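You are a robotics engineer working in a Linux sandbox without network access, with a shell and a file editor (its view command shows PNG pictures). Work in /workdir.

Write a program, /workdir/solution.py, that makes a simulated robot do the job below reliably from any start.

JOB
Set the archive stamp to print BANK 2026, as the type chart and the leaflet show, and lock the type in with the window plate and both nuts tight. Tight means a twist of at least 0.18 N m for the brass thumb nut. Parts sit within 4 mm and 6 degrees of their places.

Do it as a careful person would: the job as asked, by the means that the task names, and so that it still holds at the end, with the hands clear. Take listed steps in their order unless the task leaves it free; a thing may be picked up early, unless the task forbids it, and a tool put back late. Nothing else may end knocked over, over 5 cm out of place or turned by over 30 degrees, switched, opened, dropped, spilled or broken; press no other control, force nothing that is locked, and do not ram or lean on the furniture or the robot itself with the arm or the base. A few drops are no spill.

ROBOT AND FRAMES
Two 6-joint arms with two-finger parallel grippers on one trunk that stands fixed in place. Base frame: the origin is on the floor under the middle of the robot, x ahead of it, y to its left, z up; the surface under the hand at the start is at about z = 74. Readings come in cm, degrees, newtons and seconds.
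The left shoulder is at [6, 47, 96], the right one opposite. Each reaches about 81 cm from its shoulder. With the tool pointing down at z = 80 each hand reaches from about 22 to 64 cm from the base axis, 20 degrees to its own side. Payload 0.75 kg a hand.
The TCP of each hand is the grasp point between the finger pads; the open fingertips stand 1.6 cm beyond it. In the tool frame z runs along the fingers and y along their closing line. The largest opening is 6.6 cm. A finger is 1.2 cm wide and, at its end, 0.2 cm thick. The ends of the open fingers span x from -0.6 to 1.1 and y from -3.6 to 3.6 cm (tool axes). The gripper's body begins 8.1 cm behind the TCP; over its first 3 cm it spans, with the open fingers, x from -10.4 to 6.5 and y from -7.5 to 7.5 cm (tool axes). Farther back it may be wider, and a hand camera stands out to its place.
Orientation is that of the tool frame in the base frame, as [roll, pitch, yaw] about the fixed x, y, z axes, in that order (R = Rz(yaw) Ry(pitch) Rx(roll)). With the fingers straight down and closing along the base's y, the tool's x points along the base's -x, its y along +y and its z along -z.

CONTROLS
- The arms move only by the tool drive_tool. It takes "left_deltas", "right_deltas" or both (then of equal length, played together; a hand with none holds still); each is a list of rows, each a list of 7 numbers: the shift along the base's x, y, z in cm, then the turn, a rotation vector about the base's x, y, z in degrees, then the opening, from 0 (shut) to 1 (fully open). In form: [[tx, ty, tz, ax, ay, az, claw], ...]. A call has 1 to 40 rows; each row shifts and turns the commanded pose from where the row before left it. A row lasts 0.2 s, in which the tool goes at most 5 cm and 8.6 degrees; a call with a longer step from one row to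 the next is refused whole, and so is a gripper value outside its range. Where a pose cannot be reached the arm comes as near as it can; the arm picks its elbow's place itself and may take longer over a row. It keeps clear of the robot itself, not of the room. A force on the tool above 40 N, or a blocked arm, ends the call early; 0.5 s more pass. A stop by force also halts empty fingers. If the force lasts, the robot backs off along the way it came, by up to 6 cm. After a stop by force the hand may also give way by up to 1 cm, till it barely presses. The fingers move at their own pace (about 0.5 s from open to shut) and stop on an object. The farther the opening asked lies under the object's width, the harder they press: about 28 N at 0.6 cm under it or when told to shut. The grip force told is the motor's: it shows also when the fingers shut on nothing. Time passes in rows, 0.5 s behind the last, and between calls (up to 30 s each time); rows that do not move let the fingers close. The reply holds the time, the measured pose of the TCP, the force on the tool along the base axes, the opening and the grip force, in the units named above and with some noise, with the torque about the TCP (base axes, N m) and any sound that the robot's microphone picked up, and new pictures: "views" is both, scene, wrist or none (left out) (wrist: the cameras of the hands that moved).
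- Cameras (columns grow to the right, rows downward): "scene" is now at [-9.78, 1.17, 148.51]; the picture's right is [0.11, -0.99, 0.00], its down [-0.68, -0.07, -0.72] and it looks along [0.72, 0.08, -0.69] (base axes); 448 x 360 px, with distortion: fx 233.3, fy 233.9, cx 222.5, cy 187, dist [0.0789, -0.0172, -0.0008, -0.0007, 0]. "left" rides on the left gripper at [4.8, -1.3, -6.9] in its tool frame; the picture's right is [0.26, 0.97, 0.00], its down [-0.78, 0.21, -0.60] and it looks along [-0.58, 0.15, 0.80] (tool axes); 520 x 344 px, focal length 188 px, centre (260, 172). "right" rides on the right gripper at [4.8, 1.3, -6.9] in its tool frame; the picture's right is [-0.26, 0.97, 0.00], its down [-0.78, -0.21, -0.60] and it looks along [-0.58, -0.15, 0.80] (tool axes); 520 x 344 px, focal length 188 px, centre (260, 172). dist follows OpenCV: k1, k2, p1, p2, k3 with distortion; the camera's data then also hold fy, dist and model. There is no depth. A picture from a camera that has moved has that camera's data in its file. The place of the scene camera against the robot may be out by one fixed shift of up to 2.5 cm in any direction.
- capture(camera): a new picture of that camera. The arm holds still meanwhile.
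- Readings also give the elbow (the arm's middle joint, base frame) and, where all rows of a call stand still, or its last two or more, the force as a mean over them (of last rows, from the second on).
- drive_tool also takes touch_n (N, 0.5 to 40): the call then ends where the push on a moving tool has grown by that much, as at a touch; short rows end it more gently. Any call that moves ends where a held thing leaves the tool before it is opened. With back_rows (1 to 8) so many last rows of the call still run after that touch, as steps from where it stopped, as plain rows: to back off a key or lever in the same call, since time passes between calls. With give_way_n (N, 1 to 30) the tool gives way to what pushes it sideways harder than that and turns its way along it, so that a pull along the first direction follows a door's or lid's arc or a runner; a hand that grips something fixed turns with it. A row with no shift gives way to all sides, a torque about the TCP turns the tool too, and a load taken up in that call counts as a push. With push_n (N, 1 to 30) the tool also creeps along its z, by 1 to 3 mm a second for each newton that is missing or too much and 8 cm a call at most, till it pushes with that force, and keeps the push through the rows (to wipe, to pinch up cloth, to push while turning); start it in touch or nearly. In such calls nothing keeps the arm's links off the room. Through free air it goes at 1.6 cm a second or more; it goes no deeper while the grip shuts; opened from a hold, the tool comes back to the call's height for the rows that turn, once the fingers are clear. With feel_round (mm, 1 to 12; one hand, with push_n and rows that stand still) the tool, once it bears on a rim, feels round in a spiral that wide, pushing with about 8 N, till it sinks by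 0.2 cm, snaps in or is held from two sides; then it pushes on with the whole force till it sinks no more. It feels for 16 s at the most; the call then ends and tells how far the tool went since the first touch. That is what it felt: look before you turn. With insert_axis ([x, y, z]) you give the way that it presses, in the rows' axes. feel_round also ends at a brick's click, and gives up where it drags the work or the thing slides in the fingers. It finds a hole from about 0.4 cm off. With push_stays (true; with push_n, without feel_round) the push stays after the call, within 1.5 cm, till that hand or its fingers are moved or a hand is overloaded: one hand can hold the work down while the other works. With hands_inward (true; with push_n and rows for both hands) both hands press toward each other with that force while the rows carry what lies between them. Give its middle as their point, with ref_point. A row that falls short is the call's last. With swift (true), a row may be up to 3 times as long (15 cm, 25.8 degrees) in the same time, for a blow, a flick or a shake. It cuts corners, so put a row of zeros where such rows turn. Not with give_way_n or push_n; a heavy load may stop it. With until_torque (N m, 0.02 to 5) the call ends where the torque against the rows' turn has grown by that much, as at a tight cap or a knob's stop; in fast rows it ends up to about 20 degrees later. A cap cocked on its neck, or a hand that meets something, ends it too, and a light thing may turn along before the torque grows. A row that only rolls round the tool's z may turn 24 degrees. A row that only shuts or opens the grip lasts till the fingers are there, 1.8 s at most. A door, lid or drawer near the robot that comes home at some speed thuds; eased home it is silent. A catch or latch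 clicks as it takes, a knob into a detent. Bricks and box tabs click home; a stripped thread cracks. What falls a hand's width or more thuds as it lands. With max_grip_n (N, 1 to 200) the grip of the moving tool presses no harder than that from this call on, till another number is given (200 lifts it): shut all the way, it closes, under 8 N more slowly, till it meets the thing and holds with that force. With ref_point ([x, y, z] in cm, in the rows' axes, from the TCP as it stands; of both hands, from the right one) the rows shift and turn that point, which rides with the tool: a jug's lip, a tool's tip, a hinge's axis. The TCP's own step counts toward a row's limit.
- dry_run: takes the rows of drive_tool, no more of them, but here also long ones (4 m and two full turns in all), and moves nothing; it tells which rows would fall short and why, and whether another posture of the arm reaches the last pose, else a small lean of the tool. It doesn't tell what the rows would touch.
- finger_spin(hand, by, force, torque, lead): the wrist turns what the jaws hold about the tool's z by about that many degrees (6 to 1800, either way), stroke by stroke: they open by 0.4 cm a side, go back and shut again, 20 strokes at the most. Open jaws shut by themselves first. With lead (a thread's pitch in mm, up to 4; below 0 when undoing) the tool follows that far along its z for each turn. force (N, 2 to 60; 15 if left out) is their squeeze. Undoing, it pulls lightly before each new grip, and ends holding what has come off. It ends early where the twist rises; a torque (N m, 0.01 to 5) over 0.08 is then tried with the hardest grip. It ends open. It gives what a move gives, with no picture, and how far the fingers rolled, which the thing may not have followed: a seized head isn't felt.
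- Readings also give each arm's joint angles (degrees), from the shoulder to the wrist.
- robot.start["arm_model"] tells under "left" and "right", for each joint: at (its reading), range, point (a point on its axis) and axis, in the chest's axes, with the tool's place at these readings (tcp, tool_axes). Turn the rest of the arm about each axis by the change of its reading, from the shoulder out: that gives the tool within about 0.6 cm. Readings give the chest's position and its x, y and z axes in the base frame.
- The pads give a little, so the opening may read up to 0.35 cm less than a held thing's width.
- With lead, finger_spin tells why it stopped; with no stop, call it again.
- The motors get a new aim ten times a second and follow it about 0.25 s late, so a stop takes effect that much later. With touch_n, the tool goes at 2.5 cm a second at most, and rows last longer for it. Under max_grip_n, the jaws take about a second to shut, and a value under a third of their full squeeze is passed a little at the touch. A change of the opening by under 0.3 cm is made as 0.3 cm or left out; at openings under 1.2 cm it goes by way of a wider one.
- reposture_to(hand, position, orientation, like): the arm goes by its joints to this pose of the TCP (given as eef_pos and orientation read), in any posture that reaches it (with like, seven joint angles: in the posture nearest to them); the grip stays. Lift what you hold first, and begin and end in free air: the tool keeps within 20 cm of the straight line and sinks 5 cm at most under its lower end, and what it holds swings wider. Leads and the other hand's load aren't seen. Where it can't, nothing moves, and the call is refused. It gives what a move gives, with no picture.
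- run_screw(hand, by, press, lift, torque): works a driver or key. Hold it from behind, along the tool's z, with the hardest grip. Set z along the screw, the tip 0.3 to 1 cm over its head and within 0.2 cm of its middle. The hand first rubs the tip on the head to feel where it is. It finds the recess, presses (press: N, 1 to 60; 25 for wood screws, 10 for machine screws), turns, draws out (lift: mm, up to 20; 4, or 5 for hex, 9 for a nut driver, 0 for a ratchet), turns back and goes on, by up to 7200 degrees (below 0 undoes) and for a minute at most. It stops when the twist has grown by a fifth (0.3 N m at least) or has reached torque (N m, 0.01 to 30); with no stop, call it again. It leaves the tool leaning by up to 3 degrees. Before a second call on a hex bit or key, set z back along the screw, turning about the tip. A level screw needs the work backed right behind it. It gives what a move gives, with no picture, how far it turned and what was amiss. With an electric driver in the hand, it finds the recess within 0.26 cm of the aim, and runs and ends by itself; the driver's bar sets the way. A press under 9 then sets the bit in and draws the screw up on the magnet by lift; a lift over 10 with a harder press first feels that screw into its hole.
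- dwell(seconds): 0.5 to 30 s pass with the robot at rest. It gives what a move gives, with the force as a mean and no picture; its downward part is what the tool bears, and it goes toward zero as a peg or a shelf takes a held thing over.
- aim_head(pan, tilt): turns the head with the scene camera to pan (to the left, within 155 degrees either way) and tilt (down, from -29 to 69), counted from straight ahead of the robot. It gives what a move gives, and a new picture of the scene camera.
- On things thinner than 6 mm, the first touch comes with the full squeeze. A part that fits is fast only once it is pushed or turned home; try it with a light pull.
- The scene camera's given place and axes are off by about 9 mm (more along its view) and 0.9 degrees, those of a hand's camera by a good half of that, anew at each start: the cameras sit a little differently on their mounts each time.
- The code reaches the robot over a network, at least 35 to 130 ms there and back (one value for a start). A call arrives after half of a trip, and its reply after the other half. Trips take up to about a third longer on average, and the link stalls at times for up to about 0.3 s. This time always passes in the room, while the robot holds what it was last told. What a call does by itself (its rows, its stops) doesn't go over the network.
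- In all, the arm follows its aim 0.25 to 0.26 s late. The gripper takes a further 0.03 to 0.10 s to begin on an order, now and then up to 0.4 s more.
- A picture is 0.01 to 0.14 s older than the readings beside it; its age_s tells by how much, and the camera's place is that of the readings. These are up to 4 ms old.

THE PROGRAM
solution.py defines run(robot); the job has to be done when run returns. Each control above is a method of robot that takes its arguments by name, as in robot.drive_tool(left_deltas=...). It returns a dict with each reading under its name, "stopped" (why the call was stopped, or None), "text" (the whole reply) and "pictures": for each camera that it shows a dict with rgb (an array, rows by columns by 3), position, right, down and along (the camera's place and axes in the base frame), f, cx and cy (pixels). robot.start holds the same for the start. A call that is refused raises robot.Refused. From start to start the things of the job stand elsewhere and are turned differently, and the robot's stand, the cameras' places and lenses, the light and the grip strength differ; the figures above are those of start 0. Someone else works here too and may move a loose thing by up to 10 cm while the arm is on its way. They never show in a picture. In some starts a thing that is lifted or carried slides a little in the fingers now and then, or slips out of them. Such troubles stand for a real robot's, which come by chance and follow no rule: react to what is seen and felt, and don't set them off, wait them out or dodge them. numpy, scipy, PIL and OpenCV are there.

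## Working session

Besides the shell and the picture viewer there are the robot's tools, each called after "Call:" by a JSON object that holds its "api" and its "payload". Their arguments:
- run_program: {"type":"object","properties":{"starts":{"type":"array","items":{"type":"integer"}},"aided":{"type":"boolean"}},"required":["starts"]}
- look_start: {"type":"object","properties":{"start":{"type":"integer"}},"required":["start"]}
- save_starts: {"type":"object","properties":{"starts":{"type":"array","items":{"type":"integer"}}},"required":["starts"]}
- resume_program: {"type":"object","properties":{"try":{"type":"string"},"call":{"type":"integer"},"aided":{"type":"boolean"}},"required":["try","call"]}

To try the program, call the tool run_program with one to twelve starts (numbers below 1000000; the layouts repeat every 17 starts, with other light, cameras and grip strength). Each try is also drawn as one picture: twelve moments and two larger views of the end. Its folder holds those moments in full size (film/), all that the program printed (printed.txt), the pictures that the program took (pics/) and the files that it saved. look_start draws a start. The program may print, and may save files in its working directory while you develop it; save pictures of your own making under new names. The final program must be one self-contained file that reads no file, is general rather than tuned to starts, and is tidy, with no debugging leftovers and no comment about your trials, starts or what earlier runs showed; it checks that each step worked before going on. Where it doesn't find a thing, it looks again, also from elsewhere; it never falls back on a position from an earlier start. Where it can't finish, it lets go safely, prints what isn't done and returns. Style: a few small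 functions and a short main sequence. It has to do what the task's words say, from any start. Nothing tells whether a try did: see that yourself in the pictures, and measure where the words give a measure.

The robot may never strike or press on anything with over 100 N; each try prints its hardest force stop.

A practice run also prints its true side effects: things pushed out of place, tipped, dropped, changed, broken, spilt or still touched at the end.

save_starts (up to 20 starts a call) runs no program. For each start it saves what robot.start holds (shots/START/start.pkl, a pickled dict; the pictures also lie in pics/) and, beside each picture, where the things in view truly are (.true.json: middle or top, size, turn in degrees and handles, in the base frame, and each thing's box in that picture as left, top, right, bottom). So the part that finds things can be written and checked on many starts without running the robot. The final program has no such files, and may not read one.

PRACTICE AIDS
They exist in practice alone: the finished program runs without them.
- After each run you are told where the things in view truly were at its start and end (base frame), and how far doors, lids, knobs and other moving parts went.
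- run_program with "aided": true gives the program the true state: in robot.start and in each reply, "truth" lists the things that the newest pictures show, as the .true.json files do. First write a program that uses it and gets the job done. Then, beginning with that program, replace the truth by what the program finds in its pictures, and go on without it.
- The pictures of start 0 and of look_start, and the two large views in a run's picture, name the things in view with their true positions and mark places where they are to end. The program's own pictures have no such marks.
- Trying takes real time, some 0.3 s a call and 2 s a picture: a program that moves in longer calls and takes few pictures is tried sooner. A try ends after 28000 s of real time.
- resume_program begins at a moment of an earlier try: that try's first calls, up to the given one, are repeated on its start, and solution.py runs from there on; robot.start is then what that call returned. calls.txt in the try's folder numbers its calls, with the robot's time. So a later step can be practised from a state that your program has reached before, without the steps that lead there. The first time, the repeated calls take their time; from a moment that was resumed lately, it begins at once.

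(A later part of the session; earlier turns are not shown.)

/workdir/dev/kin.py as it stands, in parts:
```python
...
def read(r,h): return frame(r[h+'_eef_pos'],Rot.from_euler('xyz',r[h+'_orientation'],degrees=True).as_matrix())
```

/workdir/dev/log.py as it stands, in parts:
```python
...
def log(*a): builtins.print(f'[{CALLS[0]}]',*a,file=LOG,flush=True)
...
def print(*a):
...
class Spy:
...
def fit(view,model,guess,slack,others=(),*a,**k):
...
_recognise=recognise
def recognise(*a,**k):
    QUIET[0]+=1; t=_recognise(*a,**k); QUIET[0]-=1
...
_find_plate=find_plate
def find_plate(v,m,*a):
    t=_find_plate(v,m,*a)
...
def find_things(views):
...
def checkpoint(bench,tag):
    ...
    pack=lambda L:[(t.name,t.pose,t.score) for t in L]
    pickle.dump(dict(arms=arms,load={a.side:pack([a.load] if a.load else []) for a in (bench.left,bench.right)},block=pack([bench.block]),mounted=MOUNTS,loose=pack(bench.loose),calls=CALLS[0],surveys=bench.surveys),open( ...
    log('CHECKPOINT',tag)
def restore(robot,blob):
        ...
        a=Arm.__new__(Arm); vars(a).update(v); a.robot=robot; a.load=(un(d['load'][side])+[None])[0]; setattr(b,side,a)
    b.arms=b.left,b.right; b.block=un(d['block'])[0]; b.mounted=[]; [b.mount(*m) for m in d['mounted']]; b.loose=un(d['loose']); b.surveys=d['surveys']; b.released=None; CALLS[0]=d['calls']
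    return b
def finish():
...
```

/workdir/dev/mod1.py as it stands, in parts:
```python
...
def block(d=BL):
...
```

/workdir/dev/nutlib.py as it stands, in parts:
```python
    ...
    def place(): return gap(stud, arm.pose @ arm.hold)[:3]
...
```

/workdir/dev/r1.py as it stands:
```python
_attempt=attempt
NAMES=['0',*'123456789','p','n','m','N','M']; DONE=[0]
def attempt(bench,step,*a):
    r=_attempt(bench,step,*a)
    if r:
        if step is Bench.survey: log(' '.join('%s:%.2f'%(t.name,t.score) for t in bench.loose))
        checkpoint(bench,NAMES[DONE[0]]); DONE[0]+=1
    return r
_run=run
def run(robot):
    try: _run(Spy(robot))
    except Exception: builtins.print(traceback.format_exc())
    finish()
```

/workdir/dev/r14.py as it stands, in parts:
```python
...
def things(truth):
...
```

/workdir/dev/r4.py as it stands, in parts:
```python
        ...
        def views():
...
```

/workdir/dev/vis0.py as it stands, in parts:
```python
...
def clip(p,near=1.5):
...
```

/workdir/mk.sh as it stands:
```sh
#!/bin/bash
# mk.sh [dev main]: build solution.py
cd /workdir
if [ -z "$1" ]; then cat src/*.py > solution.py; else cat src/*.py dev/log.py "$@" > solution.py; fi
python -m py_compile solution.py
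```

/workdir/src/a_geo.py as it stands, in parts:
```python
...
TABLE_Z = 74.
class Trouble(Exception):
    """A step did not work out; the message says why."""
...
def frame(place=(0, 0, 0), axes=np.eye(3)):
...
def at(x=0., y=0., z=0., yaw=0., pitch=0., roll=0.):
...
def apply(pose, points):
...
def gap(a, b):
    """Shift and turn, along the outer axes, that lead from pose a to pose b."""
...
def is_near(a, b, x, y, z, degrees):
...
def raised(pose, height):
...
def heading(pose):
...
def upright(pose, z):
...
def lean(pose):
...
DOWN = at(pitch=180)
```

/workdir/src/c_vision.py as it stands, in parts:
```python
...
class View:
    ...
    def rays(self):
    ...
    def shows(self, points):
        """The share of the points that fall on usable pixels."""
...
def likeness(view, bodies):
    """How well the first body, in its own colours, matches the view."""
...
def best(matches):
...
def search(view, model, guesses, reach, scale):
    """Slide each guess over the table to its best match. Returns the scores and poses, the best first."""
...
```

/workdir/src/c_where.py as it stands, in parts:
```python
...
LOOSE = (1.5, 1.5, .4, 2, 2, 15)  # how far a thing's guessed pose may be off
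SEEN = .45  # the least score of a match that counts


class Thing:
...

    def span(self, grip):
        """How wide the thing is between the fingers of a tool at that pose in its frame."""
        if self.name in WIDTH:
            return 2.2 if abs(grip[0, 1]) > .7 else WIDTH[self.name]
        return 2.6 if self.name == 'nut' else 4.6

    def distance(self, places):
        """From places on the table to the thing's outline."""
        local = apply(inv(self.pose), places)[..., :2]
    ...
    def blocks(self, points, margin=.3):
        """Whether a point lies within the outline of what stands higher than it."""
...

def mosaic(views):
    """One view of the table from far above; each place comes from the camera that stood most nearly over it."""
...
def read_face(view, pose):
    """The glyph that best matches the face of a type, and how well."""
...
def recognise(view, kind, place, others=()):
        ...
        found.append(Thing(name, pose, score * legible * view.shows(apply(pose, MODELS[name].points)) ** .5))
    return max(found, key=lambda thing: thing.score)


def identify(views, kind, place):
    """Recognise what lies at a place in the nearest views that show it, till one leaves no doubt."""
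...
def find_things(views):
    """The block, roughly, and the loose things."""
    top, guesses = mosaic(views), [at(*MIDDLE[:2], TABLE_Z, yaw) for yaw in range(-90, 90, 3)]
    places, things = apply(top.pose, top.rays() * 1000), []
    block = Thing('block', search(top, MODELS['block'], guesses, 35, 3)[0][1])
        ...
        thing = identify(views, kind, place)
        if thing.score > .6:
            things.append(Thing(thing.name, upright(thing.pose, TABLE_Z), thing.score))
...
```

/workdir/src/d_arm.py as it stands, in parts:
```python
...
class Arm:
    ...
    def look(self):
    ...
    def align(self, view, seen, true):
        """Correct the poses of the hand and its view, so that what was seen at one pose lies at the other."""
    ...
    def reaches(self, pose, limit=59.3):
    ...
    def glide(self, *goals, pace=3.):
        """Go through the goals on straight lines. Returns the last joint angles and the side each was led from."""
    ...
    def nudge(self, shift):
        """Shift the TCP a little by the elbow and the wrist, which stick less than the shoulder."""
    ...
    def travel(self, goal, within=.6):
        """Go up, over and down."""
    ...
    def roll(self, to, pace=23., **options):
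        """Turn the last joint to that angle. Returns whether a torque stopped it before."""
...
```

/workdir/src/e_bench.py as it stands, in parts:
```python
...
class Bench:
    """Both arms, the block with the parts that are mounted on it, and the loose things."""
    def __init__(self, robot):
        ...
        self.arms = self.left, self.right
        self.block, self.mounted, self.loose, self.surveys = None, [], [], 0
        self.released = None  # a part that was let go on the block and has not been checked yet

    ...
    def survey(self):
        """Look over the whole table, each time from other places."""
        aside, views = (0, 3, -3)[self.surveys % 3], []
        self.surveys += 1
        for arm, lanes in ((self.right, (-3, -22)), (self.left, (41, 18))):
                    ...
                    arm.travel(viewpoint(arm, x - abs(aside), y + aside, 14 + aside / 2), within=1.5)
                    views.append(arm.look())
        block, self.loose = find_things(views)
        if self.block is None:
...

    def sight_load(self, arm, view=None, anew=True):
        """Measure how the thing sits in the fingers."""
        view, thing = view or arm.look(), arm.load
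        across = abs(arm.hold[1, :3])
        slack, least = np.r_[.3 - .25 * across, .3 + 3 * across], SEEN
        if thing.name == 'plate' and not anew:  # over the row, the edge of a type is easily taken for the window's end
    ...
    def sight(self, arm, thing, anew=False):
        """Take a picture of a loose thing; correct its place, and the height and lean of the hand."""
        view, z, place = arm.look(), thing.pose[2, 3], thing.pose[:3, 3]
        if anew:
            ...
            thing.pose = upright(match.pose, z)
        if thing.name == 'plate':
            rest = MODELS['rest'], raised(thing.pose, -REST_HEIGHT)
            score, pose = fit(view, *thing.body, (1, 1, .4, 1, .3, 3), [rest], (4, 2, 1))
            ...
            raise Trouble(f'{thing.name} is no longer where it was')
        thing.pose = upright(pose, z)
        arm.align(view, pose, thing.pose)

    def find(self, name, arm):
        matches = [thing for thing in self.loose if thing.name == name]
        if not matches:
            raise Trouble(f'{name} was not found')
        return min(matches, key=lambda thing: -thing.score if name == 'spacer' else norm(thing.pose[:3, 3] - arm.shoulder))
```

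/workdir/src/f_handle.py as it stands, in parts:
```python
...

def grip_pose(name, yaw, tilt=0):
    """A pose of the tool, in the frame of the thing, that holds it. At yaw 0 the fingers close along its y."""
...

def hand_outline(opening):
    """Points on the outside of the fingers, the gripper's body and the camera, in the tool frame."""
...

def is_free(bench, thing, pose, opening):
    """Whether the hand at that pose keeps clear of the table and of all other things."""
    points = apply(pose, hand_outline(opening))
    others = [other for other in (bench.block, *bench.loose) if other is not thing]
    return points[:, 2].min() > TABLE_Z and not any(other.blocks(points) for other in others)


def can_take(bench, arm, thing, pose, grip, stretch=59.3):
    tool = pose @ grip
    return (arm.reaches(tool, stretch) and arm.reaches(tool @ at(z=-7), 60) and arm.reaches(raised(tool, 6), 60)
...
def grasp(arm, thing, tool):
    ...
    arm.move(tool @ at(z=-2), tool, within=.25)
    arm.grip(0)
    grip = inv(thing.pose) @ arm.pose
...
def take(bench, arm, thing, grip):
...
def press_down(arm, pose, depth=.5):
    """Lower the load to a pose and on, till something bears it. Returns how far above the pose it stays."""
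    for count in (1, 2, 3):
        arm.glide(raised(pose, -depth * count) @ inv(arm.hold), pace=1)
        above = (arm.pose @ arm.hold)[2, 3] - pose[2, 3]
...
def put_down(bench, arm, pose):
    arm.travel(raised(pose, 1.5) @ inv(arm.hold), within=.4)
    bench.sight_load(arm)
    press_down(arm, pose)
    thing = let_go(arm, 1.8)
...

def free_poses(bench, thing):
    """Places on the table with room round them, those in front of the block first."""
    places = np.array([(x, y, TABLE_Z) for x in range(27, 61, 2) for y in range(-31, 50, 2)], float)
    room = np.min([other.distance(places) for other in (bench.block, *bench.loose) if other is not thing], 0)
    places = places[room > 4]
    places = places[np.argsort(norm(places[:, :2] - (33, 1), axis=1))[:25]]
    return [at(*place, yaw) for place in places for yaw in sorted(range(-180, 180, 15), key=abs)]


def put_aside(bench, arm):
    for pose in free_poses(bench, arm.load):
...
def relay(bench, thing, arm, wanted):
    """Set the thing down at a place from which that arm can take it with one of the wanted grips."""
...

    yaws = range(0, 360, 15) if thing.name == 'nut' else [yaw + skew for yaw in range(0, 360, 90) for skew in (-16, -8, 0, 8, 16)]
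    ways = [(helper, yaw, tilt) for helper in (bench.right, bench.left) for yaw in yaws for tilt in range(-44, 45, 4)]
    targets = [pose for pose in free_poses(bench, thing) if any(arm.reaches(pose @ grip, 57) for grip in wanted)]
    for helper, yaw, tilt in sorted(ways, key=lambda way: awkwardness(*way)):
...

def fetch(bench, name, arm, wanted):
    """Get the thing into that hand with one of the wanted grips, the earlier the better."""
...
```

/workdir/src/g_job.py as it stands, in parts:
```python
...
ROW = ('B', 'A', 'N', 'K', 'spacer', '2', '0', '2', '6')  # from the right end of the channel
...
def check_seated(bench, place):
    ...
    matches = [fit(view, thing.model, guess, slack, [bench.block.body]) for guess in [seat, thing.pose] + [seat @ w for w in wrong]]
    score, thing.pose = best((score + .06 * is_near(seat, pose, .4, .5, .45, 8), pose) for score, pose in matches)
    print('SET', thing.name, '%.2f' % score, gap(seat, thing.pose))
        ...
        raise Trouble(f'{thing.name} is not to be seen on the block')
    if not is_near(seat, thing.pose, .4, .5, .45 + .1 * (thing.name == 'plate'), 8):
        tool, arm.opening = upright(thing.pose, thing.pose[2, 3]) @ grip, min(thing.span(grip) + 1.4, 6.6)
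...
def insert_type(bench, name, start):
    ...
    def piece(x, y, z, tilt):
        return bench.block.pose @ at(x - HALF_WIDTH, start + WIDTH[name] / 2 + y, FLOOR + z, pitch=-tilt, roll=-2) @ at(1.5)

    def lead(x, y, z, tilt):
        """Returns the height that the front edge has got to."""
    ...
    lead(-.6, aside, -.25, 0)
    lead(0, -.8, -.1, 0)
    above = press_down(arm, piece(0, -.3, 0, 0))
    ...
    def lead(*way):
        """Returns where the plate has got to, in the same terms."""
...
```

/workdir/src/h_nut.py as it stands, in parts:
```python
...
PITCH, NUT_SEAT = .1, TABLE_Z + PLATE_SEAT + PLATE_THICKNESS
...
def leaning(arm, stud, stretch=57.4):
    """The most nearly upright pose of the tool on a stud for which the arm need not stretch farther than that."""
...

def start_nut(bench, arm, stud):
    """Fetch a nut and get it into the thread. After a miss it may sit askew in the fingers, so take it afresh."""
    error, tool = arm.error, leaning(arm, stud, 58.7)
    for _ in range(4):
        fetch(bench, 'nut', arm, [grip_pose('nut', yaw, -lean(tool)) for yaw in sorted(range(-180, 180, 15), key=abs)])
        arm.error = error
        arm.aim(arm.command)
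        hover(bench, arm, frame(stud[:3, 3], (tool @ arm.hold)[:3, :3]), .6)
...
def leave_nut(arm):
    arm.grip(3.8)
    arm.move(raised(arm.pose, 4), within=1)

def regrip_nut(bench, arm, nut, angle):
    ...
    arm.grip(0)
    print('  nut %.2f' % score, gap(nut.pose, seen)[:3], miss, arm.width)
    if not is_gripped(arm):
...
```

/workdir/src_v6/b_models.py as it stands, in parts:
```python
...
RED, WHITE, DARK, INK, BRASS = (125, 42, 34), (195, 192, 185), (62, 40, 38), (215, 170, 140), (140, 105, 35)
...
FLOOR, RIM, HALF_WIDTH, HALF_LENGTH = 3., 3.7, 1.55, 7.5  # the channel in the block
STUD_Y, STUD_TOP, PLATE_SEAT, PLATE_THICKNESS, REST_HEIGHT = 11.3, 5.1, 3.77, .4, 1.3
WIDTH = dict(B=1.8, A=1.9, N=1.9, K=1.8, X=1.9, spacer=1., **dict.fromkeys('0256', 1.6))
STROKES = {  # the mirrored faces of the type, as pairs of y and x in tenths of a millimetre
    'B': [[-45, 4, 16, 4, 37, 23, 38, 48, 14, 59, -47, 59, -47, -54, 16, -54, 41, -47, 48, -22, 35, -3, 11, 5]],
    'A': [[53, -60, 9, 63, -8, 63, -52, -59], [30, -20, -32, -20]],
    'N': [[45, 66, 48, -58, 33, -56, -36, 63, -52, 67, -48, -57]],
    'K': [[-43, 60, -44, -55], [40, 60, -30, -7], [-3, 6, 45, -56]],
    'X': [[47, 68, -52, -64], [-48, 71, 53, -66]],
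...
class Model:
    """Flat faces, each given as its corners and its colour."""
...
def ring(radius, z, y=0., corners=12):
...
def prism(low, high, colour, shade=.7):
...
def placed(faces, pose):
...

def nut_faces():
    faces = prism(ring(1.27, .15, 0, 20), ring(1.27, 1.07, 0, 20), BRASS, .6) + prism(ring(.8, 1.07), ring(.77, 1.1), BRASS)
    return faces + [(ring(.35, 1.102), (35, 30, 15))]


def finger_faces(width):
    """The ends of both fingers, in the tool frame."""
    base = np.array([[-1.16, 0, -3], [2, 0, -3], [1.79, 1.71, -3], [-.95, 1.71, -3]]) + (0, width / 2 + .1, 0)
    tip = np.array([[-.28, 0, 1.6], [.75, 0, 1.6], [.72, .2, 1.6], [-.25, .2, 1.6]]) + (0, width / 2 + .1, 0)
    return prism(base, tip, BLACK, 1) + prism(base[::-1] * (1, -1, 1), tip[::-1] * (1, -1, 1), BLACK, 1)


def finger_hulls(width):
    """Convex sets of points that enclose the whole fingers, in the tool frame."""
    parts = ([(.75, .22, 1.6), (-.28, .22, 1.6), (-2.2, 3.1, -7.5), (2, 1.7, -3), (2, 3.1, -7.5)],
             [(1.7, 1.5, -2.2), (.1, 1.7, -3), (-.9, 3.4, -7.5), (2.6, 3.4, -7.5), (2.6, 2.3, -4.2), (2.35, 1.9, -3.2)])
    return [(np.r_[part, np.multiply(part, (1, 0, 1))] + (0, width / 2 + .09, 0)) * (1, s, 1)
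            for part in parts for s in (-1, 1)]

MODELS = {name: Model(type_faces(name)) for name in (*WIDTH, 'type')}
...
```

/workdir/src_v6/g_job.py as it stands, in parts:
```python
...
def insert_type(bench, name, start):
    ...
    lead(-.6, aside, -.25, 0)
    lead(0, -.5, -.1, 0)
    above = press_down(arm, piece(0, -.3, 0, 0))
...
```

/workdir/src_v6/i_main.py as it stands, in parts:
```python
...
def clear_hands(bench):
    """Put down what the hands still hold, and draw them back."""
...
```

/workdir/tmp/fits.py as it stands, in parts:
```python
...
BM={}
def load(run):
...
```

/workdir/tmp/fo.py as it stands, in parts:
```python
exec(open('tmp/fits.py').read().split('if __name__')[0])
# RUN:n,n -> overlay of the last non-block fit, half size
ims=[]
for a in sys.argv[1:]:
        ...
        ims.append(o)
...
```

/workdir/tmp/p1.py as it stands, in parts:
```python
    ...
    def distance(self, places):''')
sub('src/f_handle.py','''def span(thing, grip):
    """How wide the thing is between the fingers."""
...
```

```bash
cd /workdir && cp -r src src_v7 && cat > tmp/x.py <<'EOF'
exec(open('tmp/sub.py').read())
M,W,B,H,G,N,D,I=['src/'+n+'.py' for n in ('b_models','c_where','e_bench','f_handle','g_job','h_nut','d_arm','i_main')]
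def cut(path,a,b,new):
    s=open(path).read(); i=s.index(a); j=s.index(b,i) if b else len(s); open(path,'w').write(s[:i]+new+s[j:])
# ---- models
cut(M,'def nut_faces','def finger_faces','''def nut_faces():
    """A disc with a faint ring on top and a collar underneath."""
    faces = prism(ring(1.27, .19, 0, 24), ring(1.27, 1.07, 0, 24), BRASS, .6)
    for height, pose in ((.03, at(z=1.07)), (.19, at(z=.19, pitch=180))):
        boss = prism(ring(.78, 0, 0, 16), ring(.75, height, 0, 16), BRASS, 1.2)
        faces += placed(boss + [(ring(.35, height + .002), (35, 30, 15))], pose)
    return faces


def toppled(name, yaw, angle):
    """The model of a part that has been turned by yaw and has then fallen toward the front by that angle."""
    attitude = at(pitch=-angle) @ at(yaw=yaw)
    points = apply(attitude, MODELS[name].points)
    middle = (points.min(0) + points.max(0)) / 2
    return Model(placed(MODELS[name].faces, at(*-middle[:2], -points[:, 2].min()) @ attitude))


''')
open(M,'a').write('''FALLEN = {'nut on its rim': ('nut', 0, 90), 'spacer on its side': ('spacer', 90, 90),
          'type on its right side': ('type', 90, 90), 'type on its left side': ('type', -90, 90),
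          'type on its front': ('type', 0, 102), 'type on its back': ('type', 180, 102), 'type on its face': ('type', 0, 180)}
MODELS.update({name: toppled(*how) for name, how in FALLEN.items()})
''')
# ---- finding
cut(W,'    def span(self','    def distance','''    def span(self, grip):
        """How wide the thing is between the fingers of a tool at that pose in its frame."""
        kind, yaw, _ = FALLEN.get(self.name, (self.name, 0, 0))
        if kind in ('nut', 'plate'):
            return 2.6 if kind == 'nut' else 4.6
        return 2.2 if abs(grip[0, 1]) > .7 or yaw % 180 else WIDTH.get(kind, 1.75)

''')
cut(W,'def recognise','def find_plate','''def recognise(view, kind, place, yaws=range(0, 360, 15)):
    """The small part of that kind that best explains the view near a place."""
    yaws, found = {'spacer': range(-90, 90, 15), 'nut': [0]}.get(kind, yaws), []
    for _, pose in search(view, MODELS[kind], [at(*place[:2], TABLE_Z, yaw) for yaw in yaws], 1.5, 7)[:3]:
        _, pose = fit(view, MODELS[kind], pose, LOOSE, steps=(1,))
        legible, name = read_face(view, pose) if kind == 'type' else (1, kind)
        score, pose = fit(view, MODELS[name], pose, LOOSE, steps=(1,), recolour=False)
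        score *= legible * view.shows(apply(pose, MODELS[name].points)) ** .5
        found.append(Thing(name, upright(pose, TABLE_Z), score))
    return surest(found)


def identify(views, kind, place, count=5):
    """Recognise what lies at a place in the nearest views that show it, till one leaves no doubt."""
    hull, found = apply(at(*place[:2], TABLE_Z), np.r_[ring(2, 0), ring(1.5, 2.6)]), []
    for view in sorted(views, key=lambda view: norm(view.pose[:3, 3] - place) / (view.shows(hull) ** 2 + .01))[:count]:
        found.append(recognise(view, kind, place))
        if found[-1].score > .74:
            break
    return surest(found)


''')
sub(W,"    return max(found, key=lambda thing: thing.score)\n\n\ndef find_things","    return surest(found)\n\n\ndef find_things")
sub(W,"def mosaic(views):","def surest(things):\n    return max(things, key=lambda thing: thing.score)\n\n\ndef mosaic(views):")
sub(W,"SEEN = .45  # the least score of a match that counts\n","SEEN, FOUND = .45, .6  # the least score of a match that counts, where a thing is expected and where it is not\n")
sub(W,'"""The block, roughly, and the loose things."""','"""The block, roughly, the loose things, and the places of the patches that none of them explains."""')
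sub(W,"    places, things = apply(top.pose, top.rays() * 1000), []","    places, things, unexplained = apply(top.pose, top.rays() * 1000), [], []")
cut(W,"        if thing.score > .6:",None,'''        if thing.score > FOUND:
            things.append(thing)
        else:
            unexplained.append(place)
    return block, things, unexplained
''')
sub(B,"        aside, views = (0, 3, -3)[self.surveys % 3], []\n","        aside, self.views = (0, 3, -3)[self.surveys % 3], []\n")
sub(B,"                    views.append(arm.look())\n        block, self.loose = find_things(views)","                    self.views.append(arm.look())\n        block, self.loose, self.unexplained = find_things(self.views)")
sub(B,"        self.block, self.mounted, self.loose, self.surveys = None, [], [], 0\n","""        self.block, self.mounted, self.loose = None, [], []
        self.surveys, self.views, self.unexplained = 0, [], []
        self.drift = 0  # how much farther left in the channel the type ends up than the hand's camera tells
""")
cut(B,"        view, z, place = arm.look()","        if thing.name == 'plate':\n            rest","""        view, z, place, yaw = arm.look(), thing.pose[2, 3], thing.pose[:3, 3], heading(thing.pose)
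        if anew:
            if thing.name == 'plate':
                match = find_plate(view, place, 5, yaw + np.arange(-12, 13, 1.5))
            elif thing.name in FALLEN:
                match = recognise(view, thing.name, place, yaw + np.arange(-30, 31, 10))
            else:
                match = recognise(view, 'type' if thing.name in STROKES else thing.name, place)
            if match.name != thing.name or match.score < SEEN:
                raise Trouble(f'{thing.name} is no longer where it was')
            thing.pose = match.pose
""")
cut(B,"    def find(self",None,'''    def find(self, name, arm):
        """The loose thing of that name that is nearest to the arm, or else a fallen one that may be it."""
        matches = [thing for thing in self.loose if thing.name == name]
        if matches:
            return surest(matches) if name == 'spacer' else min(matches, key=lambda thing: thing.distance(arm.shoulder))
        kinds = [fallen for fallen, (kind, *_) in FALLEN.items() if kind == ('type' if name in STROKES else name)]
        matches = [identify(self.views, kind, place, 2) for kind in kinds for place in self.unexplained]
        if not matches or surest(matches).score < FOUND:
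            raise Trouble(f'{name} was not found')
        self.loose.append(surest(matches))
        return self.loose[-1]
''')
# ---- handling
cut(H,'def grip_pose','def hand_outline','''PADS = {  # where the finger pads hold a thing, in its frame
    **dict.fromkeys(STROKES, (0, 0, 1.9)), 'spacer': (0, 0, 1.6), 'nut': (0, 0, .8),
    'plate': (0, 2.5, .3),  # off its middle, so that the camera sees an end of the window from above
    **dict.fromkeys(FALLEN, (-.55, 0, .8)), 'nut on its rim': (-.4, 0, 1.05), 'type on its face': (0, 0, 1.5)}


def grip_pose(name, yaw, tilt=0):
    """A pose of the tool, in the frame of the thing, that holds it. At yaw 0 the fingers close along its y."""
    return at(*PADS[name], yaw) @ at(z=abs(tilt) / 170, pitch=tilt) @ at(.1, 0, 1) @ DOWN


''')
sub(H,"    for count in (1, 2, 3):\n        arm.glide(raised","    for count in range(1, 6):\n        arm.glide(raised")
sub(H,"    arm.travel(raised(pose, 1.5) @ inv(arm.hold), within=.4)\n    bench.sight_load(arm)\n","    arm.travel(raised(pose, 2) @ inv(arm.hold), within=.4)\n")
sub(H,"    yaws = range(0, 360, 15) if thing.name == 'nut' else [yaw + skew for yaw in range(0, 360, 90) for skew in (-16, -8, 0, 8, 16)]\n",
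"""    sides = range(0, 360, 180 if thing.name in FALLEN else 90)
    yaws = range(0, 360, 15) if thing.name == 'nut' else [side + skew for side in sides for skew in (-16, -8, 0, 8, 16)]
""")
cut(H,'def fetch(',None,'''def bring(bench, thing, arm, wanted):
    """Get the thing into that hand with one of the wanted grips, the earlier the better."""
    for _ in range(3):
        for stretch, grip in itertools.product((58, 59.3) if thing.name == 'plate' else (58.6,), wanted):
            if can_take(bench, arm, thing, thing.pose, grip, stretch):
                return take(bench, arm, thing, at(y=.3 * (thing.name == 'spacer')) @ grip)
        relay(bench, thing, arm, wanted)
    raise Trouble(f'{thing.name} could not be brought into reach')


def tip(bench, thing):
    """Give a thing a quarter turn toward its back: take it with the hand leaning one way, set it down leaning the other."""
    arm = min(bench.arms, key=lambda arm: thing.distance(arm.shoulder))
    yaws = range(0, 360, 15) if thing.name == 'nut' else [0]
    bring(bench, thing, arm, [grip_pose(thing.name, yaw + side, tilt) for side, tilt in ((180, 40), (0, -40)) for yaw in yaws])
    (length, _, height), (x, y, _) = thing.model.points.max(0), inv(arm.hold)[:3, 2]
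    arm.hold = arm.hold @ at(0, 0, height / 2, np.degrees(np.arctan2(y, x)), -82) @ at(z=-length)
    put_aside(bench, arm)


def fetch(bench, name, arm, wanted):
    """Find a part, set it up if it has fallen over, and take it with one of the wanted grips."""
    if arm.load and (name == 'plate' or any(is_near(inv(arm.hold), grip, .7, .7, .6, 10) for grip in wanted)):
        return
    for holder in bench.arms:
        if holder.load:
            put_aside(bench, holder)
    for _ in range(4):
        thing = bench.find(name, arm)
        if thing.name == name:
            return bring(bench, thing, arm, wanted)
        tip(bench, thing)
        bench.survey()
    raise Trouble(f'{name} could not be set up')
''')
sub(B,"    def sight_load(self, arm, view=None, anew=True):","    def sight_load(self, arm, view, anew=True):")
sub(B,"        view, thing = view or arm.look(), arm.load\n        across = abs(arm.hold[1, :3])\n","        thing, across = arm.load, abs(arm.hold[1, :3])\n")
# ---- type
sub(G,"lead(0, -.8, -.1, 0)","lead(0, -.5, -.1, 0)")
sub(G,"        return bench.block.pose @ at(x - HALF_WIDTH, start + WIDTH[name] / 2 + y, FLOOR + z, pitch=-tilt, roll=-2) @ at(1.5)",
"        place = x - HALF_WIDTH, start + WIDTH[name] / 2 + y - bench.drift, FLOOR + z\n        return bench.block.pose @ at(*place, pitch=-tilt, roll=-2) @ at(1.5)")
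sub(G,"    score, thing.pose = best((score","    left_at = thing.pose\n    score, thing.pose = best((score")
sub(G,"    if not is_near(seat, thing.pose, .4, .5, .45 + .1 * (thing.name == 'plate'), 8):","""    if thing.name in STROKES:
        bench.drift += np.clip(gap(left_at, thing.pose)[1] - bench.drift, -.5, .5) * .4
        print('  drift %.2f %.2f' % (gap(left_at, thing.pose)[1], bench.drift))
    if not is_near(seat, thing.pose, .4, .5, .45 + .1 * (thing.name == 'plate'), 8):""")
# ---- nuts
sub(N,"def start_nut(",'''def is_upside_down(arm):
    """Whether the nut in the fingers shows its collar."""
    view, nut, scores = arm.look(), arm.load.model, []
    _, seen = fit(view, nut, arm.pose @ arm.hold, (.3, .3, .3, 2, 2, .1), steps=(4, 2, 1))
    for guess in (seen, seen @ at(z=1.26, pitch=180)):
        scores.append(likeness(view, [(nut, fit(view, nut, guess, (.2, .2, .2, .3, .3, .1), steps=(1,))[1])]))
    print('  collar %.3f' % (scores[1] - scores[0]))
    return scores[1] > scores[0]


def turn_over(bench, arm):
    put_aside(bench, arm)
    for name in ('nut on its rim', 'nut'):
        tip(bench, bench.loose[-1])
        bench.loose[-1] = Thing(name, bench.loose[-1].pose)


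def start_nut(''')
sub(N,"    for _ in range(4):\n        fetch(","    for _ in range(5):\n        fetch(")
sub(N,"        arm.error = error\n","        if is_upside_down(arm):\n            turn_over(bench, arm)\n            continue\n        arm.error = error\n")
cut(N,"    arm.grip(3.8)\n    arm.roll(angle)","    arm.grip(0)",'''    def miss():
        return (*nut.pose[:2, 3], NUT_SEAT + .3 + lean(arm.pose) / 50) - apply(arm.pose, (.08, 0, 1.6))

    arm.grip(3.8)
    if miss()[2] > 0:  # the open fingers sweep past the end of the plate
        arm.nudge((0, 0, min(miss()[2] + .2, .6)))
    if arm.roll(angle, until_torque=.3):
        raise Trouble('the fingers catch on the plate')
    view = arm.look()
    score, seen = fit(view, nut.model, nut.pose, (.3, .3, .02, .3, .3, .1), [bench.block.body])
    if score < .35:
        raise Trouble('the nut is not on its stud')
    arm.align(view, frame(seen[:3, 3]), frame(nut.pose[:3, 3]))
    for _ in range(7):
        if abs(miss()).max() > .16 and (abs(miss()) < (1, 1, 2)).all():
            arm.nudge(np.clip(miss() * .8, -.4, .4))
    if abs(miss()).max() > .35:
        raise Trouble('the fingers do not get round the nut')
''')
sub(N,"gap(nut.pose, seen)[:3], miss, arm.width)","gap(nut.pose, seen)[:3], miss(), arm.width)")
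sub('dev/log.py',"b.released=None;","b.released=None; b.drift=d.get('drift',0); b.views=[]; b.unexplained=[];")
sub('dev/log.py',"surveys=bench.surveys)","surveys=bench.surveys,drift=bench.drift)")
EOF
python tmp/x.py && ./mk.sh dev/r1.py && cat > tmp/nf.py <<'EOF'
exec(open('tmp/fits.py').read().split('if __name__')[0])
FL={'064_start116':(520,523,529,531),'057_start101':(577,579,587,589,606,608,614,616)}
rows=[]; nut=MODELS['nut']
for run in sys.argv[1:]:
    F=load(run)
    for f in F:
        if f['name']!='nut' or f['slack'][2]<.05 or f['slack'][0]==.1: continue
        inhand=f['args'][0]==((4,2,1),); view=f['view']
        d=norm(f['pose'][:3,3]-f['out'][:3,3])
        s,seen=fit(view,nut,f['guess'],(.3,.3,.3,2,2,.1),steps=(4,2,1))
        R=[fit(view,nut,g,(.2,.2,.2,.3,.3,.1),steps=(1,)) for g in (seen,seen@at(z=1.26,pitch=180))]
        L=[likeness(view,[(nut,p)]) for _,p in R]
        rows.append((run,f['n'],inhand,d,R[1][0]-R[0][0],L[1]-L[0],f['n'] in FL.get(run,())))
    del F; BM.clear()
pickle.dump(rows,open('tmp/nf_%s.pkl'%sys.argv[1],'wb'))
EOF
rm tmp/nf_*; export OMP_NUM_THREADS=1; for r in 057_start101 064_start116 064_start114 064_start117 064_start121 $(ls runs | grep "06[23]_"); do echo $r; done | xargs -P2 -n1 python tmp/nf.py; cat > tmp/y.py <<'EOF'
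import pickle,glob,numpy as np
np.set_printoptions(precision=3,suppress=True,linewidth=200)
R=sum([pickle.load(open(p,'rb')) for p in glob.glob('tmp/nf_*.pkl')],[])
for name,sel in (('hand',lambda r:r[2]),('low',lambda r:not r[2] and r[3]<14.5)):
    for k in (4,5):
        u=np.sort([r[k] for r in R if sel(r) and not r[6]]); f=np.sort([r[k] for r in R if sel(r) and r[6]])
        print(name,k,len(u),'upright',np.percentile(u,[0,10,50,90]),u[-4:],'flipped',f)
print([r[:2] for r in R if not r[6] and r[5]>-.01])
EOF
python tmp/y.py
```

```text
hand 4 110 upright [-0.296 -0.189 -0.038 -0.004] [0.019 0.02  0.021 0.022] flipped [0.021 0.031 0.034 0.037 0.059 0.072]
hand 5 110 upright [-0.434 -0.337 -0.153 -0.072] [-0.057 -0.046 -0.034 -0.028] flipped [-0.002  0.012  0.019  0.035  0.041  0.048]
low 4 70 upright [-0.155 -0.109 -0.054 -0.036] [-0.033 -0.033 -0.033 -0.032] flipped [0.014 0.015 0.023]
low 5 70 upright [-0.33  -0.282 -0.23  -0.193] [-0.185 -0.183 -0.183 -0.178] flipped [-0.108 -0.103 -0.088]
[]
```

```bash
cd /workdir && cat > tmp/x.py <<'EOF'
exec(open('tmp/sub.py').read())
M,W,B,H,G,N,D,I=['src/'+n+'.py' for n in ('b_models','c_where','e_bench','f_handle','g_job','h_nut','d_arm','i_main')]
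def cut(path,a,b,new):
    s=open(path).read(); i=s.index(a); j=s.index(b,i) if b else len(s); open(path,'w').write(s[:i]+new+s[j:])
cut(N,'def is_upside_down','def turn_over','''def is_upside_down(nut):
    """Whether the nut showed its collar when it last lay on the table."""
    top, collar = (fit(nut.view, nut.model, pose, (.2, .2, .2, .3, .3, .1), steps=(1,))[0]
                   for pose in (nut.pose, nut.pose @ at(z=1.26, pitch=180)))
    print('  collar %.3f' % (collar - top))
    return collar > top - .01


''')
sub(N,"if is_upside_down(arm):","if is_upside_down(arm.load):")
sub(B,"        thing.pose = upright(pose, z)\n        arm.align(view, pose, thing.pose)","        thing.pose, thing.view = upright(pose, z), view\n        arm.align(view, pose, thing.pose)")
sub(W,"MODELS[name]\n\n    @property\n    def body","MODELS[name]\n        self.view = None  # the last close look at it on the table\n\n    @property\n    def body")
EOF
echo 'exec(open("/workdir/tmp/sub.py").read())
def cut(path,a,b,new):
    s=open(path).read(); i=s.index(a); j=s.index(b,i) if b else len(s); open(path,"w").write(s[:i]+new+s[j:])
A,M,V,W,B,H,G,N,D,I=["/workdir/src/"+n+".py" for n in ("a_geo","b_models","c_vision","c_where","e_bench","f_handle","g_job","h_nut","d_arm","i_main")]' > tmp/ed.py
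python tmp/x.py && cat > dev/t_tip.py <<'EOF'
def run(robot):
    robot=Spy(robot)
    try:
        bench=Bench(robot); bench.survey()
        arm=bench.right
        want=[grip_pose('nut',yaw,-8) for yaw in sorted(range(-180,180,15),key=abs)]
        for k in range(2):
            fetch(bench,'nut',arm,want); builtins.print(CALLS[0],'upside down',is_upside_down(arm.load))
            turn_over(bench,arm)
            bench.loose=[t for t in bench.loose[:-1] if t.name!='nut']+bench.loose[-1:]
        fetch(bench,'nut',arm,want); builtins.print(CALLS[0],'upside down',is_upside_down(arm.load))
        put_aside(bench,arm); tip(bench,bench.loose[-1])
        bench.survey(); bench.loose=[t for t in bench.loose if t.name!='nut']
        t=bench.find('nut',arm); builtins.print(CALLS[0],t.name,t.score,t.pose[:3,3],heading(t.pose))
        tip(bench,t)
        clear_hands(bench)
    except Exception: builtins.print(traceback.format_exc())
    finish()
EOF
./mk.sh dev/t_tip.py
```

```text
(no output)
```

Call:
{"api": "run_program", "payload": {"starts": [116]}}

```text
start 116: the program ran to its end; ended at 105 s after 65 calls; force stops 0; side effects: none; picture: runs/065_start116/film.png
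truly, at the start (base frame, cm): letter b type middle [50.6, 36.4, 75.3], turned -99.0 degrees; letter a type middle [36.5, -4.0, 75.3], turned -97.0 degrees; letter n type middle [35.4, 45.1, 75.3], turned -115.0 degrees; letter k type middle [58.5, -13.8, 75.3], turned -89.0 degrees; type spacer middle [46.2, 30.7, 75.0], turned -59.0 degrees; figure two type middle [43.6, -20.7, 75.3], turned -134.0 degrees; figure nought type middle [37.2, 21.6, 75.3], turned -110.0 degrees; figure two type middle [48.5, 40.9, 75.3], turned -76.0 degrees; figure six type middle [53.4, -10.7, 75.3], turned -112.0 degrees; window plate middle [59.4, 35.7, 75.5], turned -97.0 degrees; brass thumb nut middle [58.1, -4.7, 74.5], turned 58.0 degrees; brass thumb nut middle [58.8, -18.5, 74.5], turned 67.0 degrees; figure five type middle [43.0, 36.5, 75.3], turned -86.0 degrees; plate rest middle [59.4, 35.7, 74.6], turned -97.0 degrees; stamp block middle [45.0, 10.0, 76.6], turned -90.0 degrees; letter x type middle [49.0, -16.5, 75.3], turned -97.0 degrees
truly, at the end (base frame, cm): letter b type middle [50.6, 36.4, 75.3], turned -99.0 degrees; letter a type middle [36.5, -4.0, 75.3], turned -97.0 degrees; letter k type middle [58.5, -13.8, 75.3], turned -89.0 degrees; figure two type middle [43.6, -20.7, 75.3], turned -134.0 degrees; figure two type middle [48.5, 40.9, 75.3], turned -76.0 degrees; figure six type middle [53.4, -10.7, 75.3], turned -112.0 degrees; window plate middle [59.4, 35.7, 75.5], turned -97.0 degrees; brass thumb nut middle [58.1, -4.7, 74.5], turned 58.0 degrees; brass thumb nut middle [32.8, 1.7, 74.5], turned 59.0 degrees; stamp block middle [45.0, 10.0, 76.6], turned -90.0 degrees; letter x type middle [49.0, -16.5, 75.3], turned -97.0 degrees
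54 upside down False
Traceback (most recent call last):
  File "solution.py", line 1492, in run
    turn_over(bench,arm)
    ~~~~~~~~~^^^^^^^^^^^
  File "solution.py", line 1238, in turn_over
    tip(bench, bench.loose[-1])
    ~~~^^^^^^^^^^^^^^^^^^^^^^^^
  File "solution.py", line 1023, in tip
    bring(bench, thing, arm, [grip_pose(thing.name, yaw + side, tilt) for side, tilt in ((180, 40), (0, -40)) for yaw in yaws])
    ~~~~~^^^^^^^^^^^^^^^^^^^^^^^^^^^^^^^^^^^^^^^^^^^^^^^^^^^^^^^^^^^^^^^^^^^^^^^^^^^^^^^^^^^^^^^^^^^^^^^^^^^^^^^^^^^^^^^^^^^^^^
  File "solution.py", line 1014, in bring
    return take(bench, arm, thing, at(y=.3 * (thing.name == 'spacer')) @ grip)
  File "solution.py", line 939, in take
    arm.move(tool() @ at(z=-3.5))
    ~~~~~~~~^^^^^^^^^^^^^^^^^^^^^
  File "solution.py", line 715, in move
    raise Trouble(f'the {self.side} hand is held back')
<run_path>.Trouble: the left hand is held back

[65] cpu 9 s, pictures 24
```

```bash
cd /workdir && tmp/lg.sh 065_start116 54 66 200; grep " l to" runs/065_start116/dev.txt | tail -4 | cut -c1-220; tail -3 runs/065_start116/calls.txt | cut -c1-300; python tmp/fo.py 065_start116:$(grep "fit nut" runs/065_start116/dev.txt | tail -1 | tr -d '[]' | awk '{print $1}'); python - <<'EOF'
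import cv2,glob
a=cv2.imread('/workdir/tmp/a.png')[:600,:533]; b=cv2.imread(sorted(glob.glob('/workdir/runs/065_start116/film/*'))[-1]); b=cv2.resize(b,None,fx=600/b.shape[0],fy=600/b.shape[0])
import numpy as np; cv2.imwrite('/workdir/tmp/a.png',np.hstack([a,b]))
EOF
```

```text
[54] r to [58.80 -18.95 79.29] off [-0.23 -0.17 -0.67 -0.48 0.53 0.36] w 2.48
[54] fit nut 0.88 [0.00 -0.00 -0.00 -0.03 0.01 0.00]
[54] fit nut 0.82 [0.00 -0.00 -0.00 0.01 -0.03 -0.00]
[54] collar -0.065
[55] r to [33.03 1.00 77.79] off [0.04 0.10 0.04 -0.02 0.06 -0.09] w 2.48
[56] r to [33.03 1.00 75.29] off [0.04 0.05 0.66 0.38 -0.34 -0.24] w 2.48
[58] grip 4.28 4.28
[59] r to [32.43 1.01 79.94] off [-0.24 -0.20 -0.11 -0.20 0.19 0.27] w 4.28
[60] r to [31.99 -47.00 91.00] off [0.22 -0.03 0.59 -0.23 -0.86 0.18] w 4.28
[61] l to [27.50 1.07 81.48] off [-0.16 -0.01 0.66 -0.10 0.31 0.79] w 4.2
[62] recognise nut 0.89 [31.96 2.40 74.00] -7
[62] fit nut 0.93 [-0.00 -0.02 -0.79 0.36 0.51 -1.19]
[62] error l [-0.41 -0.76 0.29 3.11 -1.92 -0.02]
[63] l to [28.98 2.40 78.42] off [-1.72 -1.26 4.45 -0.45 -0.14 0.85] w 4.2
[64] l to [28.98 2.40 78.42] off [-2.13 -0.90 4.15 -0.15 0.17 0.93] w 4.2
[65] cpu 9 s, pictures 24
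[47]   l to [31.99 47.00 91.00] off [-0.00 0.11 0.34 0.24 -0.84 -0.45] w 6.6 sag [-0.06 -1.34 -0.41 0.02 0.03 -0.21] fr [0.11 1.00 0.42 0.11 0.21 0.45]
[61]   l to [27.50 1.07 81.48] off [-0.16 -0.01 0.66 -0.10 0.31 0.79] w 4.2 sag [-0.15 -0.61 -0.54 -0.13 0.12 -0.55] fr [0.11 0.97 0.42 0.12 0.21 0.43]
[63]   l to [28.98 2.40 78.42] off [-1.72 -1.26 4.45 -0.45 -0.14 0.85] w 4.2 sag [-0.04 -0.06 -0.16 0.67 -0.68 -1.17] fr [0.11 0.99 0.43 0.15 0.24 0.46]
[64]   l to [28.98 2.40 78.42] off [-2.13 -0.90 4.15 -0.15 0.17 0.93] w 4.2 sag [0.41 0.39 0.29 1.12 -1.13 -1.62] fr [0.21 1.09 0.53 0.25 0.34 0.56]
63 102.1 s drive_tool
64 103.7 s drive_tool
65 104.8 s drive_tool
```

View /workdir/tmp/a.png

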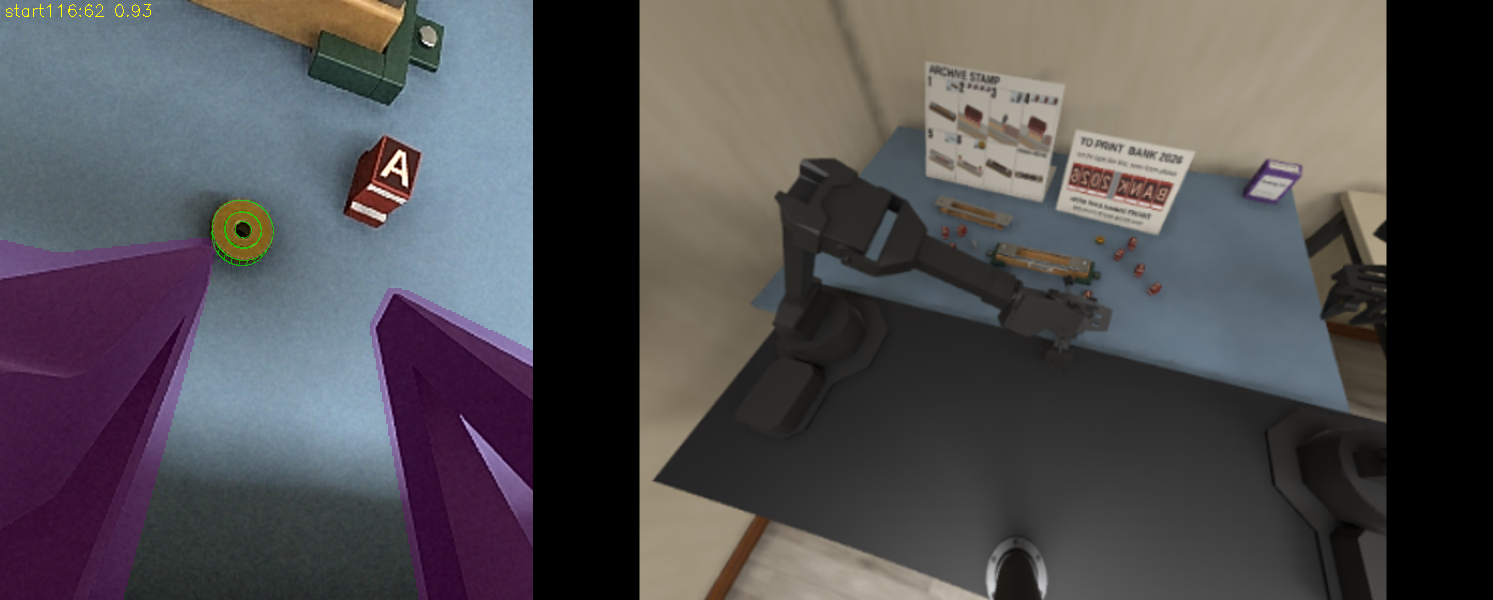

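```bash
cd /workdir && cat > tmp/x.py <<'EOF'
exec(open('tmp/ed.py').read())
cut(H,'def is_free','def can_take','''def is_free(bench, thing, pose, opening):
    """Whether the hand at that pose keeps clear of the table, of the robot's stand and of all other things."""
    points = apply(pose, hand_outline(opening))
    others = [other for other in (bench.block, *bench.loose) if other is not thing]
    return (points[:, 2].min() > TABLE_Z and norm(np.maximum(points[:, ::2] - STAND_EDGE, 0), axis=1).min() > 6.5
            and not any(other.blocks(points) for other in others))


''')
sub(H,"PADS = {","STAND_EDGE = 19, 76  # x and z of the front edge of the plate that the arms stand on\nPADS = {")
cut(H,'def free_poses','def put_aside','''def free_poses(bench, thing):
    """Places on the table with room round them: first those that both arms reach, then those handy for one."""
    places = np.array([(x, y, TABLE_Z) for x in range(27, 61, 2) for y in range(-31, 50, 2)], float)
    places = places[np.min([other.distance(places) for other in (bench.block, *bench.loose) if other is not thing], 0) > 4]
    return [at(*place, yaw) for near, count in (((33, 1), 25), ((42, -28), 8), ((42, 32), 8))
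            for place in places[np.argsort(norm(places[:, :2] - near, axis=1))[:count]]
            for yaw in sorted(range(-180, 180, 15), key=abs)]


''')
sub(H,"    targets = [pose for pose in free_poses(bench, thing) if any(arm.reaches(pose @ grip, 57) for grip in wanted)]","    targets = [pose for pose in free_poses(bench, thing) if any(can_take(bench, arm, thing, pose, grip, 57) for grip in wanted)]")
EOF
python tmp/x.py && ./mk.sh dev/t_tip.py && cat > tmp/y.py <<'EOF'
exec(open('tmp/plan.py').read().split("if __name__")[0])
LOG=[]
_t=take
def take(bench,arm,thing,grip):
    tool=thing.pose@grip; LOG.append('%s%s(%.0f,%.0f|%.0f)'%(arm.side[0],thing.name[0] if thing.name not in FALLEN else 'F',*thing.pose[:2,3],lean(tool))); _t(bench,arm,thing,grip)
for s in range(int(sys.argv[1]),17,2):
    st=pickle.load(open(f'shots/{s}/start.pkl','rb')); b=Bench.__new__(Bench); b.left,b.right=fake_arm('left',st),fake_arm('right',st)
    b.arms=b.left,b.right; W=world(s); b.block=[t for t in W if t.name=='block'][0]; b.loose=[t for t in W if t.name!='block']; OUT=[]; t0=time.time(); N[0]=0
    start=-HALF_LENGTH
    for n,arm in [(n,b.left) for n in (*ROW,'plate')]+[('nut',b.left),('nut',b.right)]:
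        if n in WIDTH:
            p=b.block.pose@at(0,start+WIDTH[n]/2,FLOOR); start+=WIDTH[n]
            want=[grip_pose(n,-90,max([t for t in range(0,-12,-2) if arm.reaches(p@grip_pose(n,-90,t),56.5)],default=-12))]
        if n=='plate': want=[at(pitch=-tilt) @ grip_pose('plate', -90) for tilt in (0, 2, 4, 6)]
        if n=='nut': want=[grip_pose('nut', yaw, -lean(leaning(arm,b.block.pose@at(0,STUD_Y*(1 if arm is b.left else -1),STUD_TOP),58.7))) for yaw in sorted(range(-180, 180, 15), key=abs)]
        try:
            fetch(b,n,arm,want)
            if n=='nut':
                LOG.clear(); k=N[0]; o=list(OUT); turn_over(b,arm); fetch(b,n,arm,want); OUT[:]=o+[' '.join(LOG)]; N[0]=k
        except Trouble as e: OUT.append('!!'+str(e))
        arm.load=None
    print(s,'%.0fs'%(time.time()-t0),N[0],' | '.join(o for o in OUT if '(' in o or '!!' in o),flush=True)
EOF
export OMP_NUM_THREADS=1; python tmp/y.py 0 > tmp/ms1.txt 2>&1 & python tmp/y.py 1 > tmp/ms2.txt 2>&1; wait; sort -n tmp/ms1.txt tmp/ms2.txt | cut -c1-190
```

```text
0 24s 17 ln(33,1|40) rF(33,1|0) lF(33,1|40) ln(33,1|0) | ln(33,1|40) rF(33,1|0) lF(33,1|40) rn(33,1|4)
1 22s 17 ln(33,1|40) rF(33,1|0) lF(33,1|40) ln(33,1|0) | ln(33,1|40) rF(33,1|0) lF(33,1|40) rn(33,1|5)
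2 22s 17 ln(33,1|40) rF(33,1|0) lF(33,1|40) ln(33,1|0) | ln(33,1|40) rF(33,1|0) lF(33,1|40) rn(33,1|5)
3 22s 17 ln(33,1|40) rF(33,1|0) lF(33,1|40) ln(33,1|0) | ln(33,1|40) rF(33,1|0) lF(33,1|40) rn(33,1|5)
4 24s 17 ln(33,1|40) rF(33,1|0) lF(33,1|40) ln(33,1|0) | ln(33,1|40) rF(33,1|0) lF(33,1|40) rn(33,1|5)
5 26s 18 ln(33,1|40) rF(33,1|0) lF(33,1|40) ln(33,1|0) | ln(33,1|40) rF(33,1|0) lF(33,1|40) rn(33,1|5)
6 24s 17 ln(33,1|40) rF(33,1|0) lF(33,1|40) ln(33,1|0) | ln(33,1|40) rF(33,1|0) lF(33,1|40) rn(33,1|5)
7 23s 17 ln(33,1|40) rF(33,1|0) lF(33,1|40) ln(33,1|0) | ln(33,1|40) rF(33,1|0) lF(33,1|40) rn(33,1|5)
8 22s 17 ln(33,1|40) rF(33,1|0) lF(33,1|40) ln(33,1|0) | ln(33,1|40) rF(33,1|0) lF(33,1|40) rn(33,1|5)
9 21s 17 ln(33,1|40) rF(33,1|0) lF(33,1|40) ln(33,1|0) | ln(33,1|40) rF(33,1|0) lF(33,1|40) rn(33,1|5)
10 24s 17 ln(33,1|40) rF(33,1|0) lF(33,1|40) ln(33,1|0) | ln(33,1|40) rF(33,1|0) lF(33,1|40) rn(33,1|5)
11 22s 17 ln(33,1|40) rF(33,1|0) lF(33,1|40) ln(33,1|0) | ln(33,1|40) rF(33,1|0) lF(33,1|40) rn(33,1|5)
12 24s 17 ln(33,1|40) rF(33,1|0) lF(33,1|40) ln(33,1|0) | ln(33,1|40) rF(33,1|0) lF(33,1|40) rn(33,1|5)
13 20s 16 ln(33,1|40) rF(33,1|0) lF(33,1|40) ln(33,1|0) | ln(33,1|40) rF(33,1|0) lF(33,1|40) rn(33,1|5)
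14 20s 16 ln(33,1|40) rF(33,1|0) lF(33,1|40) ln(33,1|0) | ln(33,1|40) rF(33,1|0) lF(33,1|40) rn(33,1|5)
15 23s 17 ln(33,1|40) rF(33,1|0) lF(33,1|40) ln(33,1|0) | ln(33,1|40) rF(33,1|0) lF(33,1|40) rn(33,1|5)
16 22s 17 ln(33,1|40) rF(33,1|0) lF(33,1|40) ln(33,1|0) | ln(33,1|40) rF(33,1|0) lF(33,1|40) rn(33,1|5)
```

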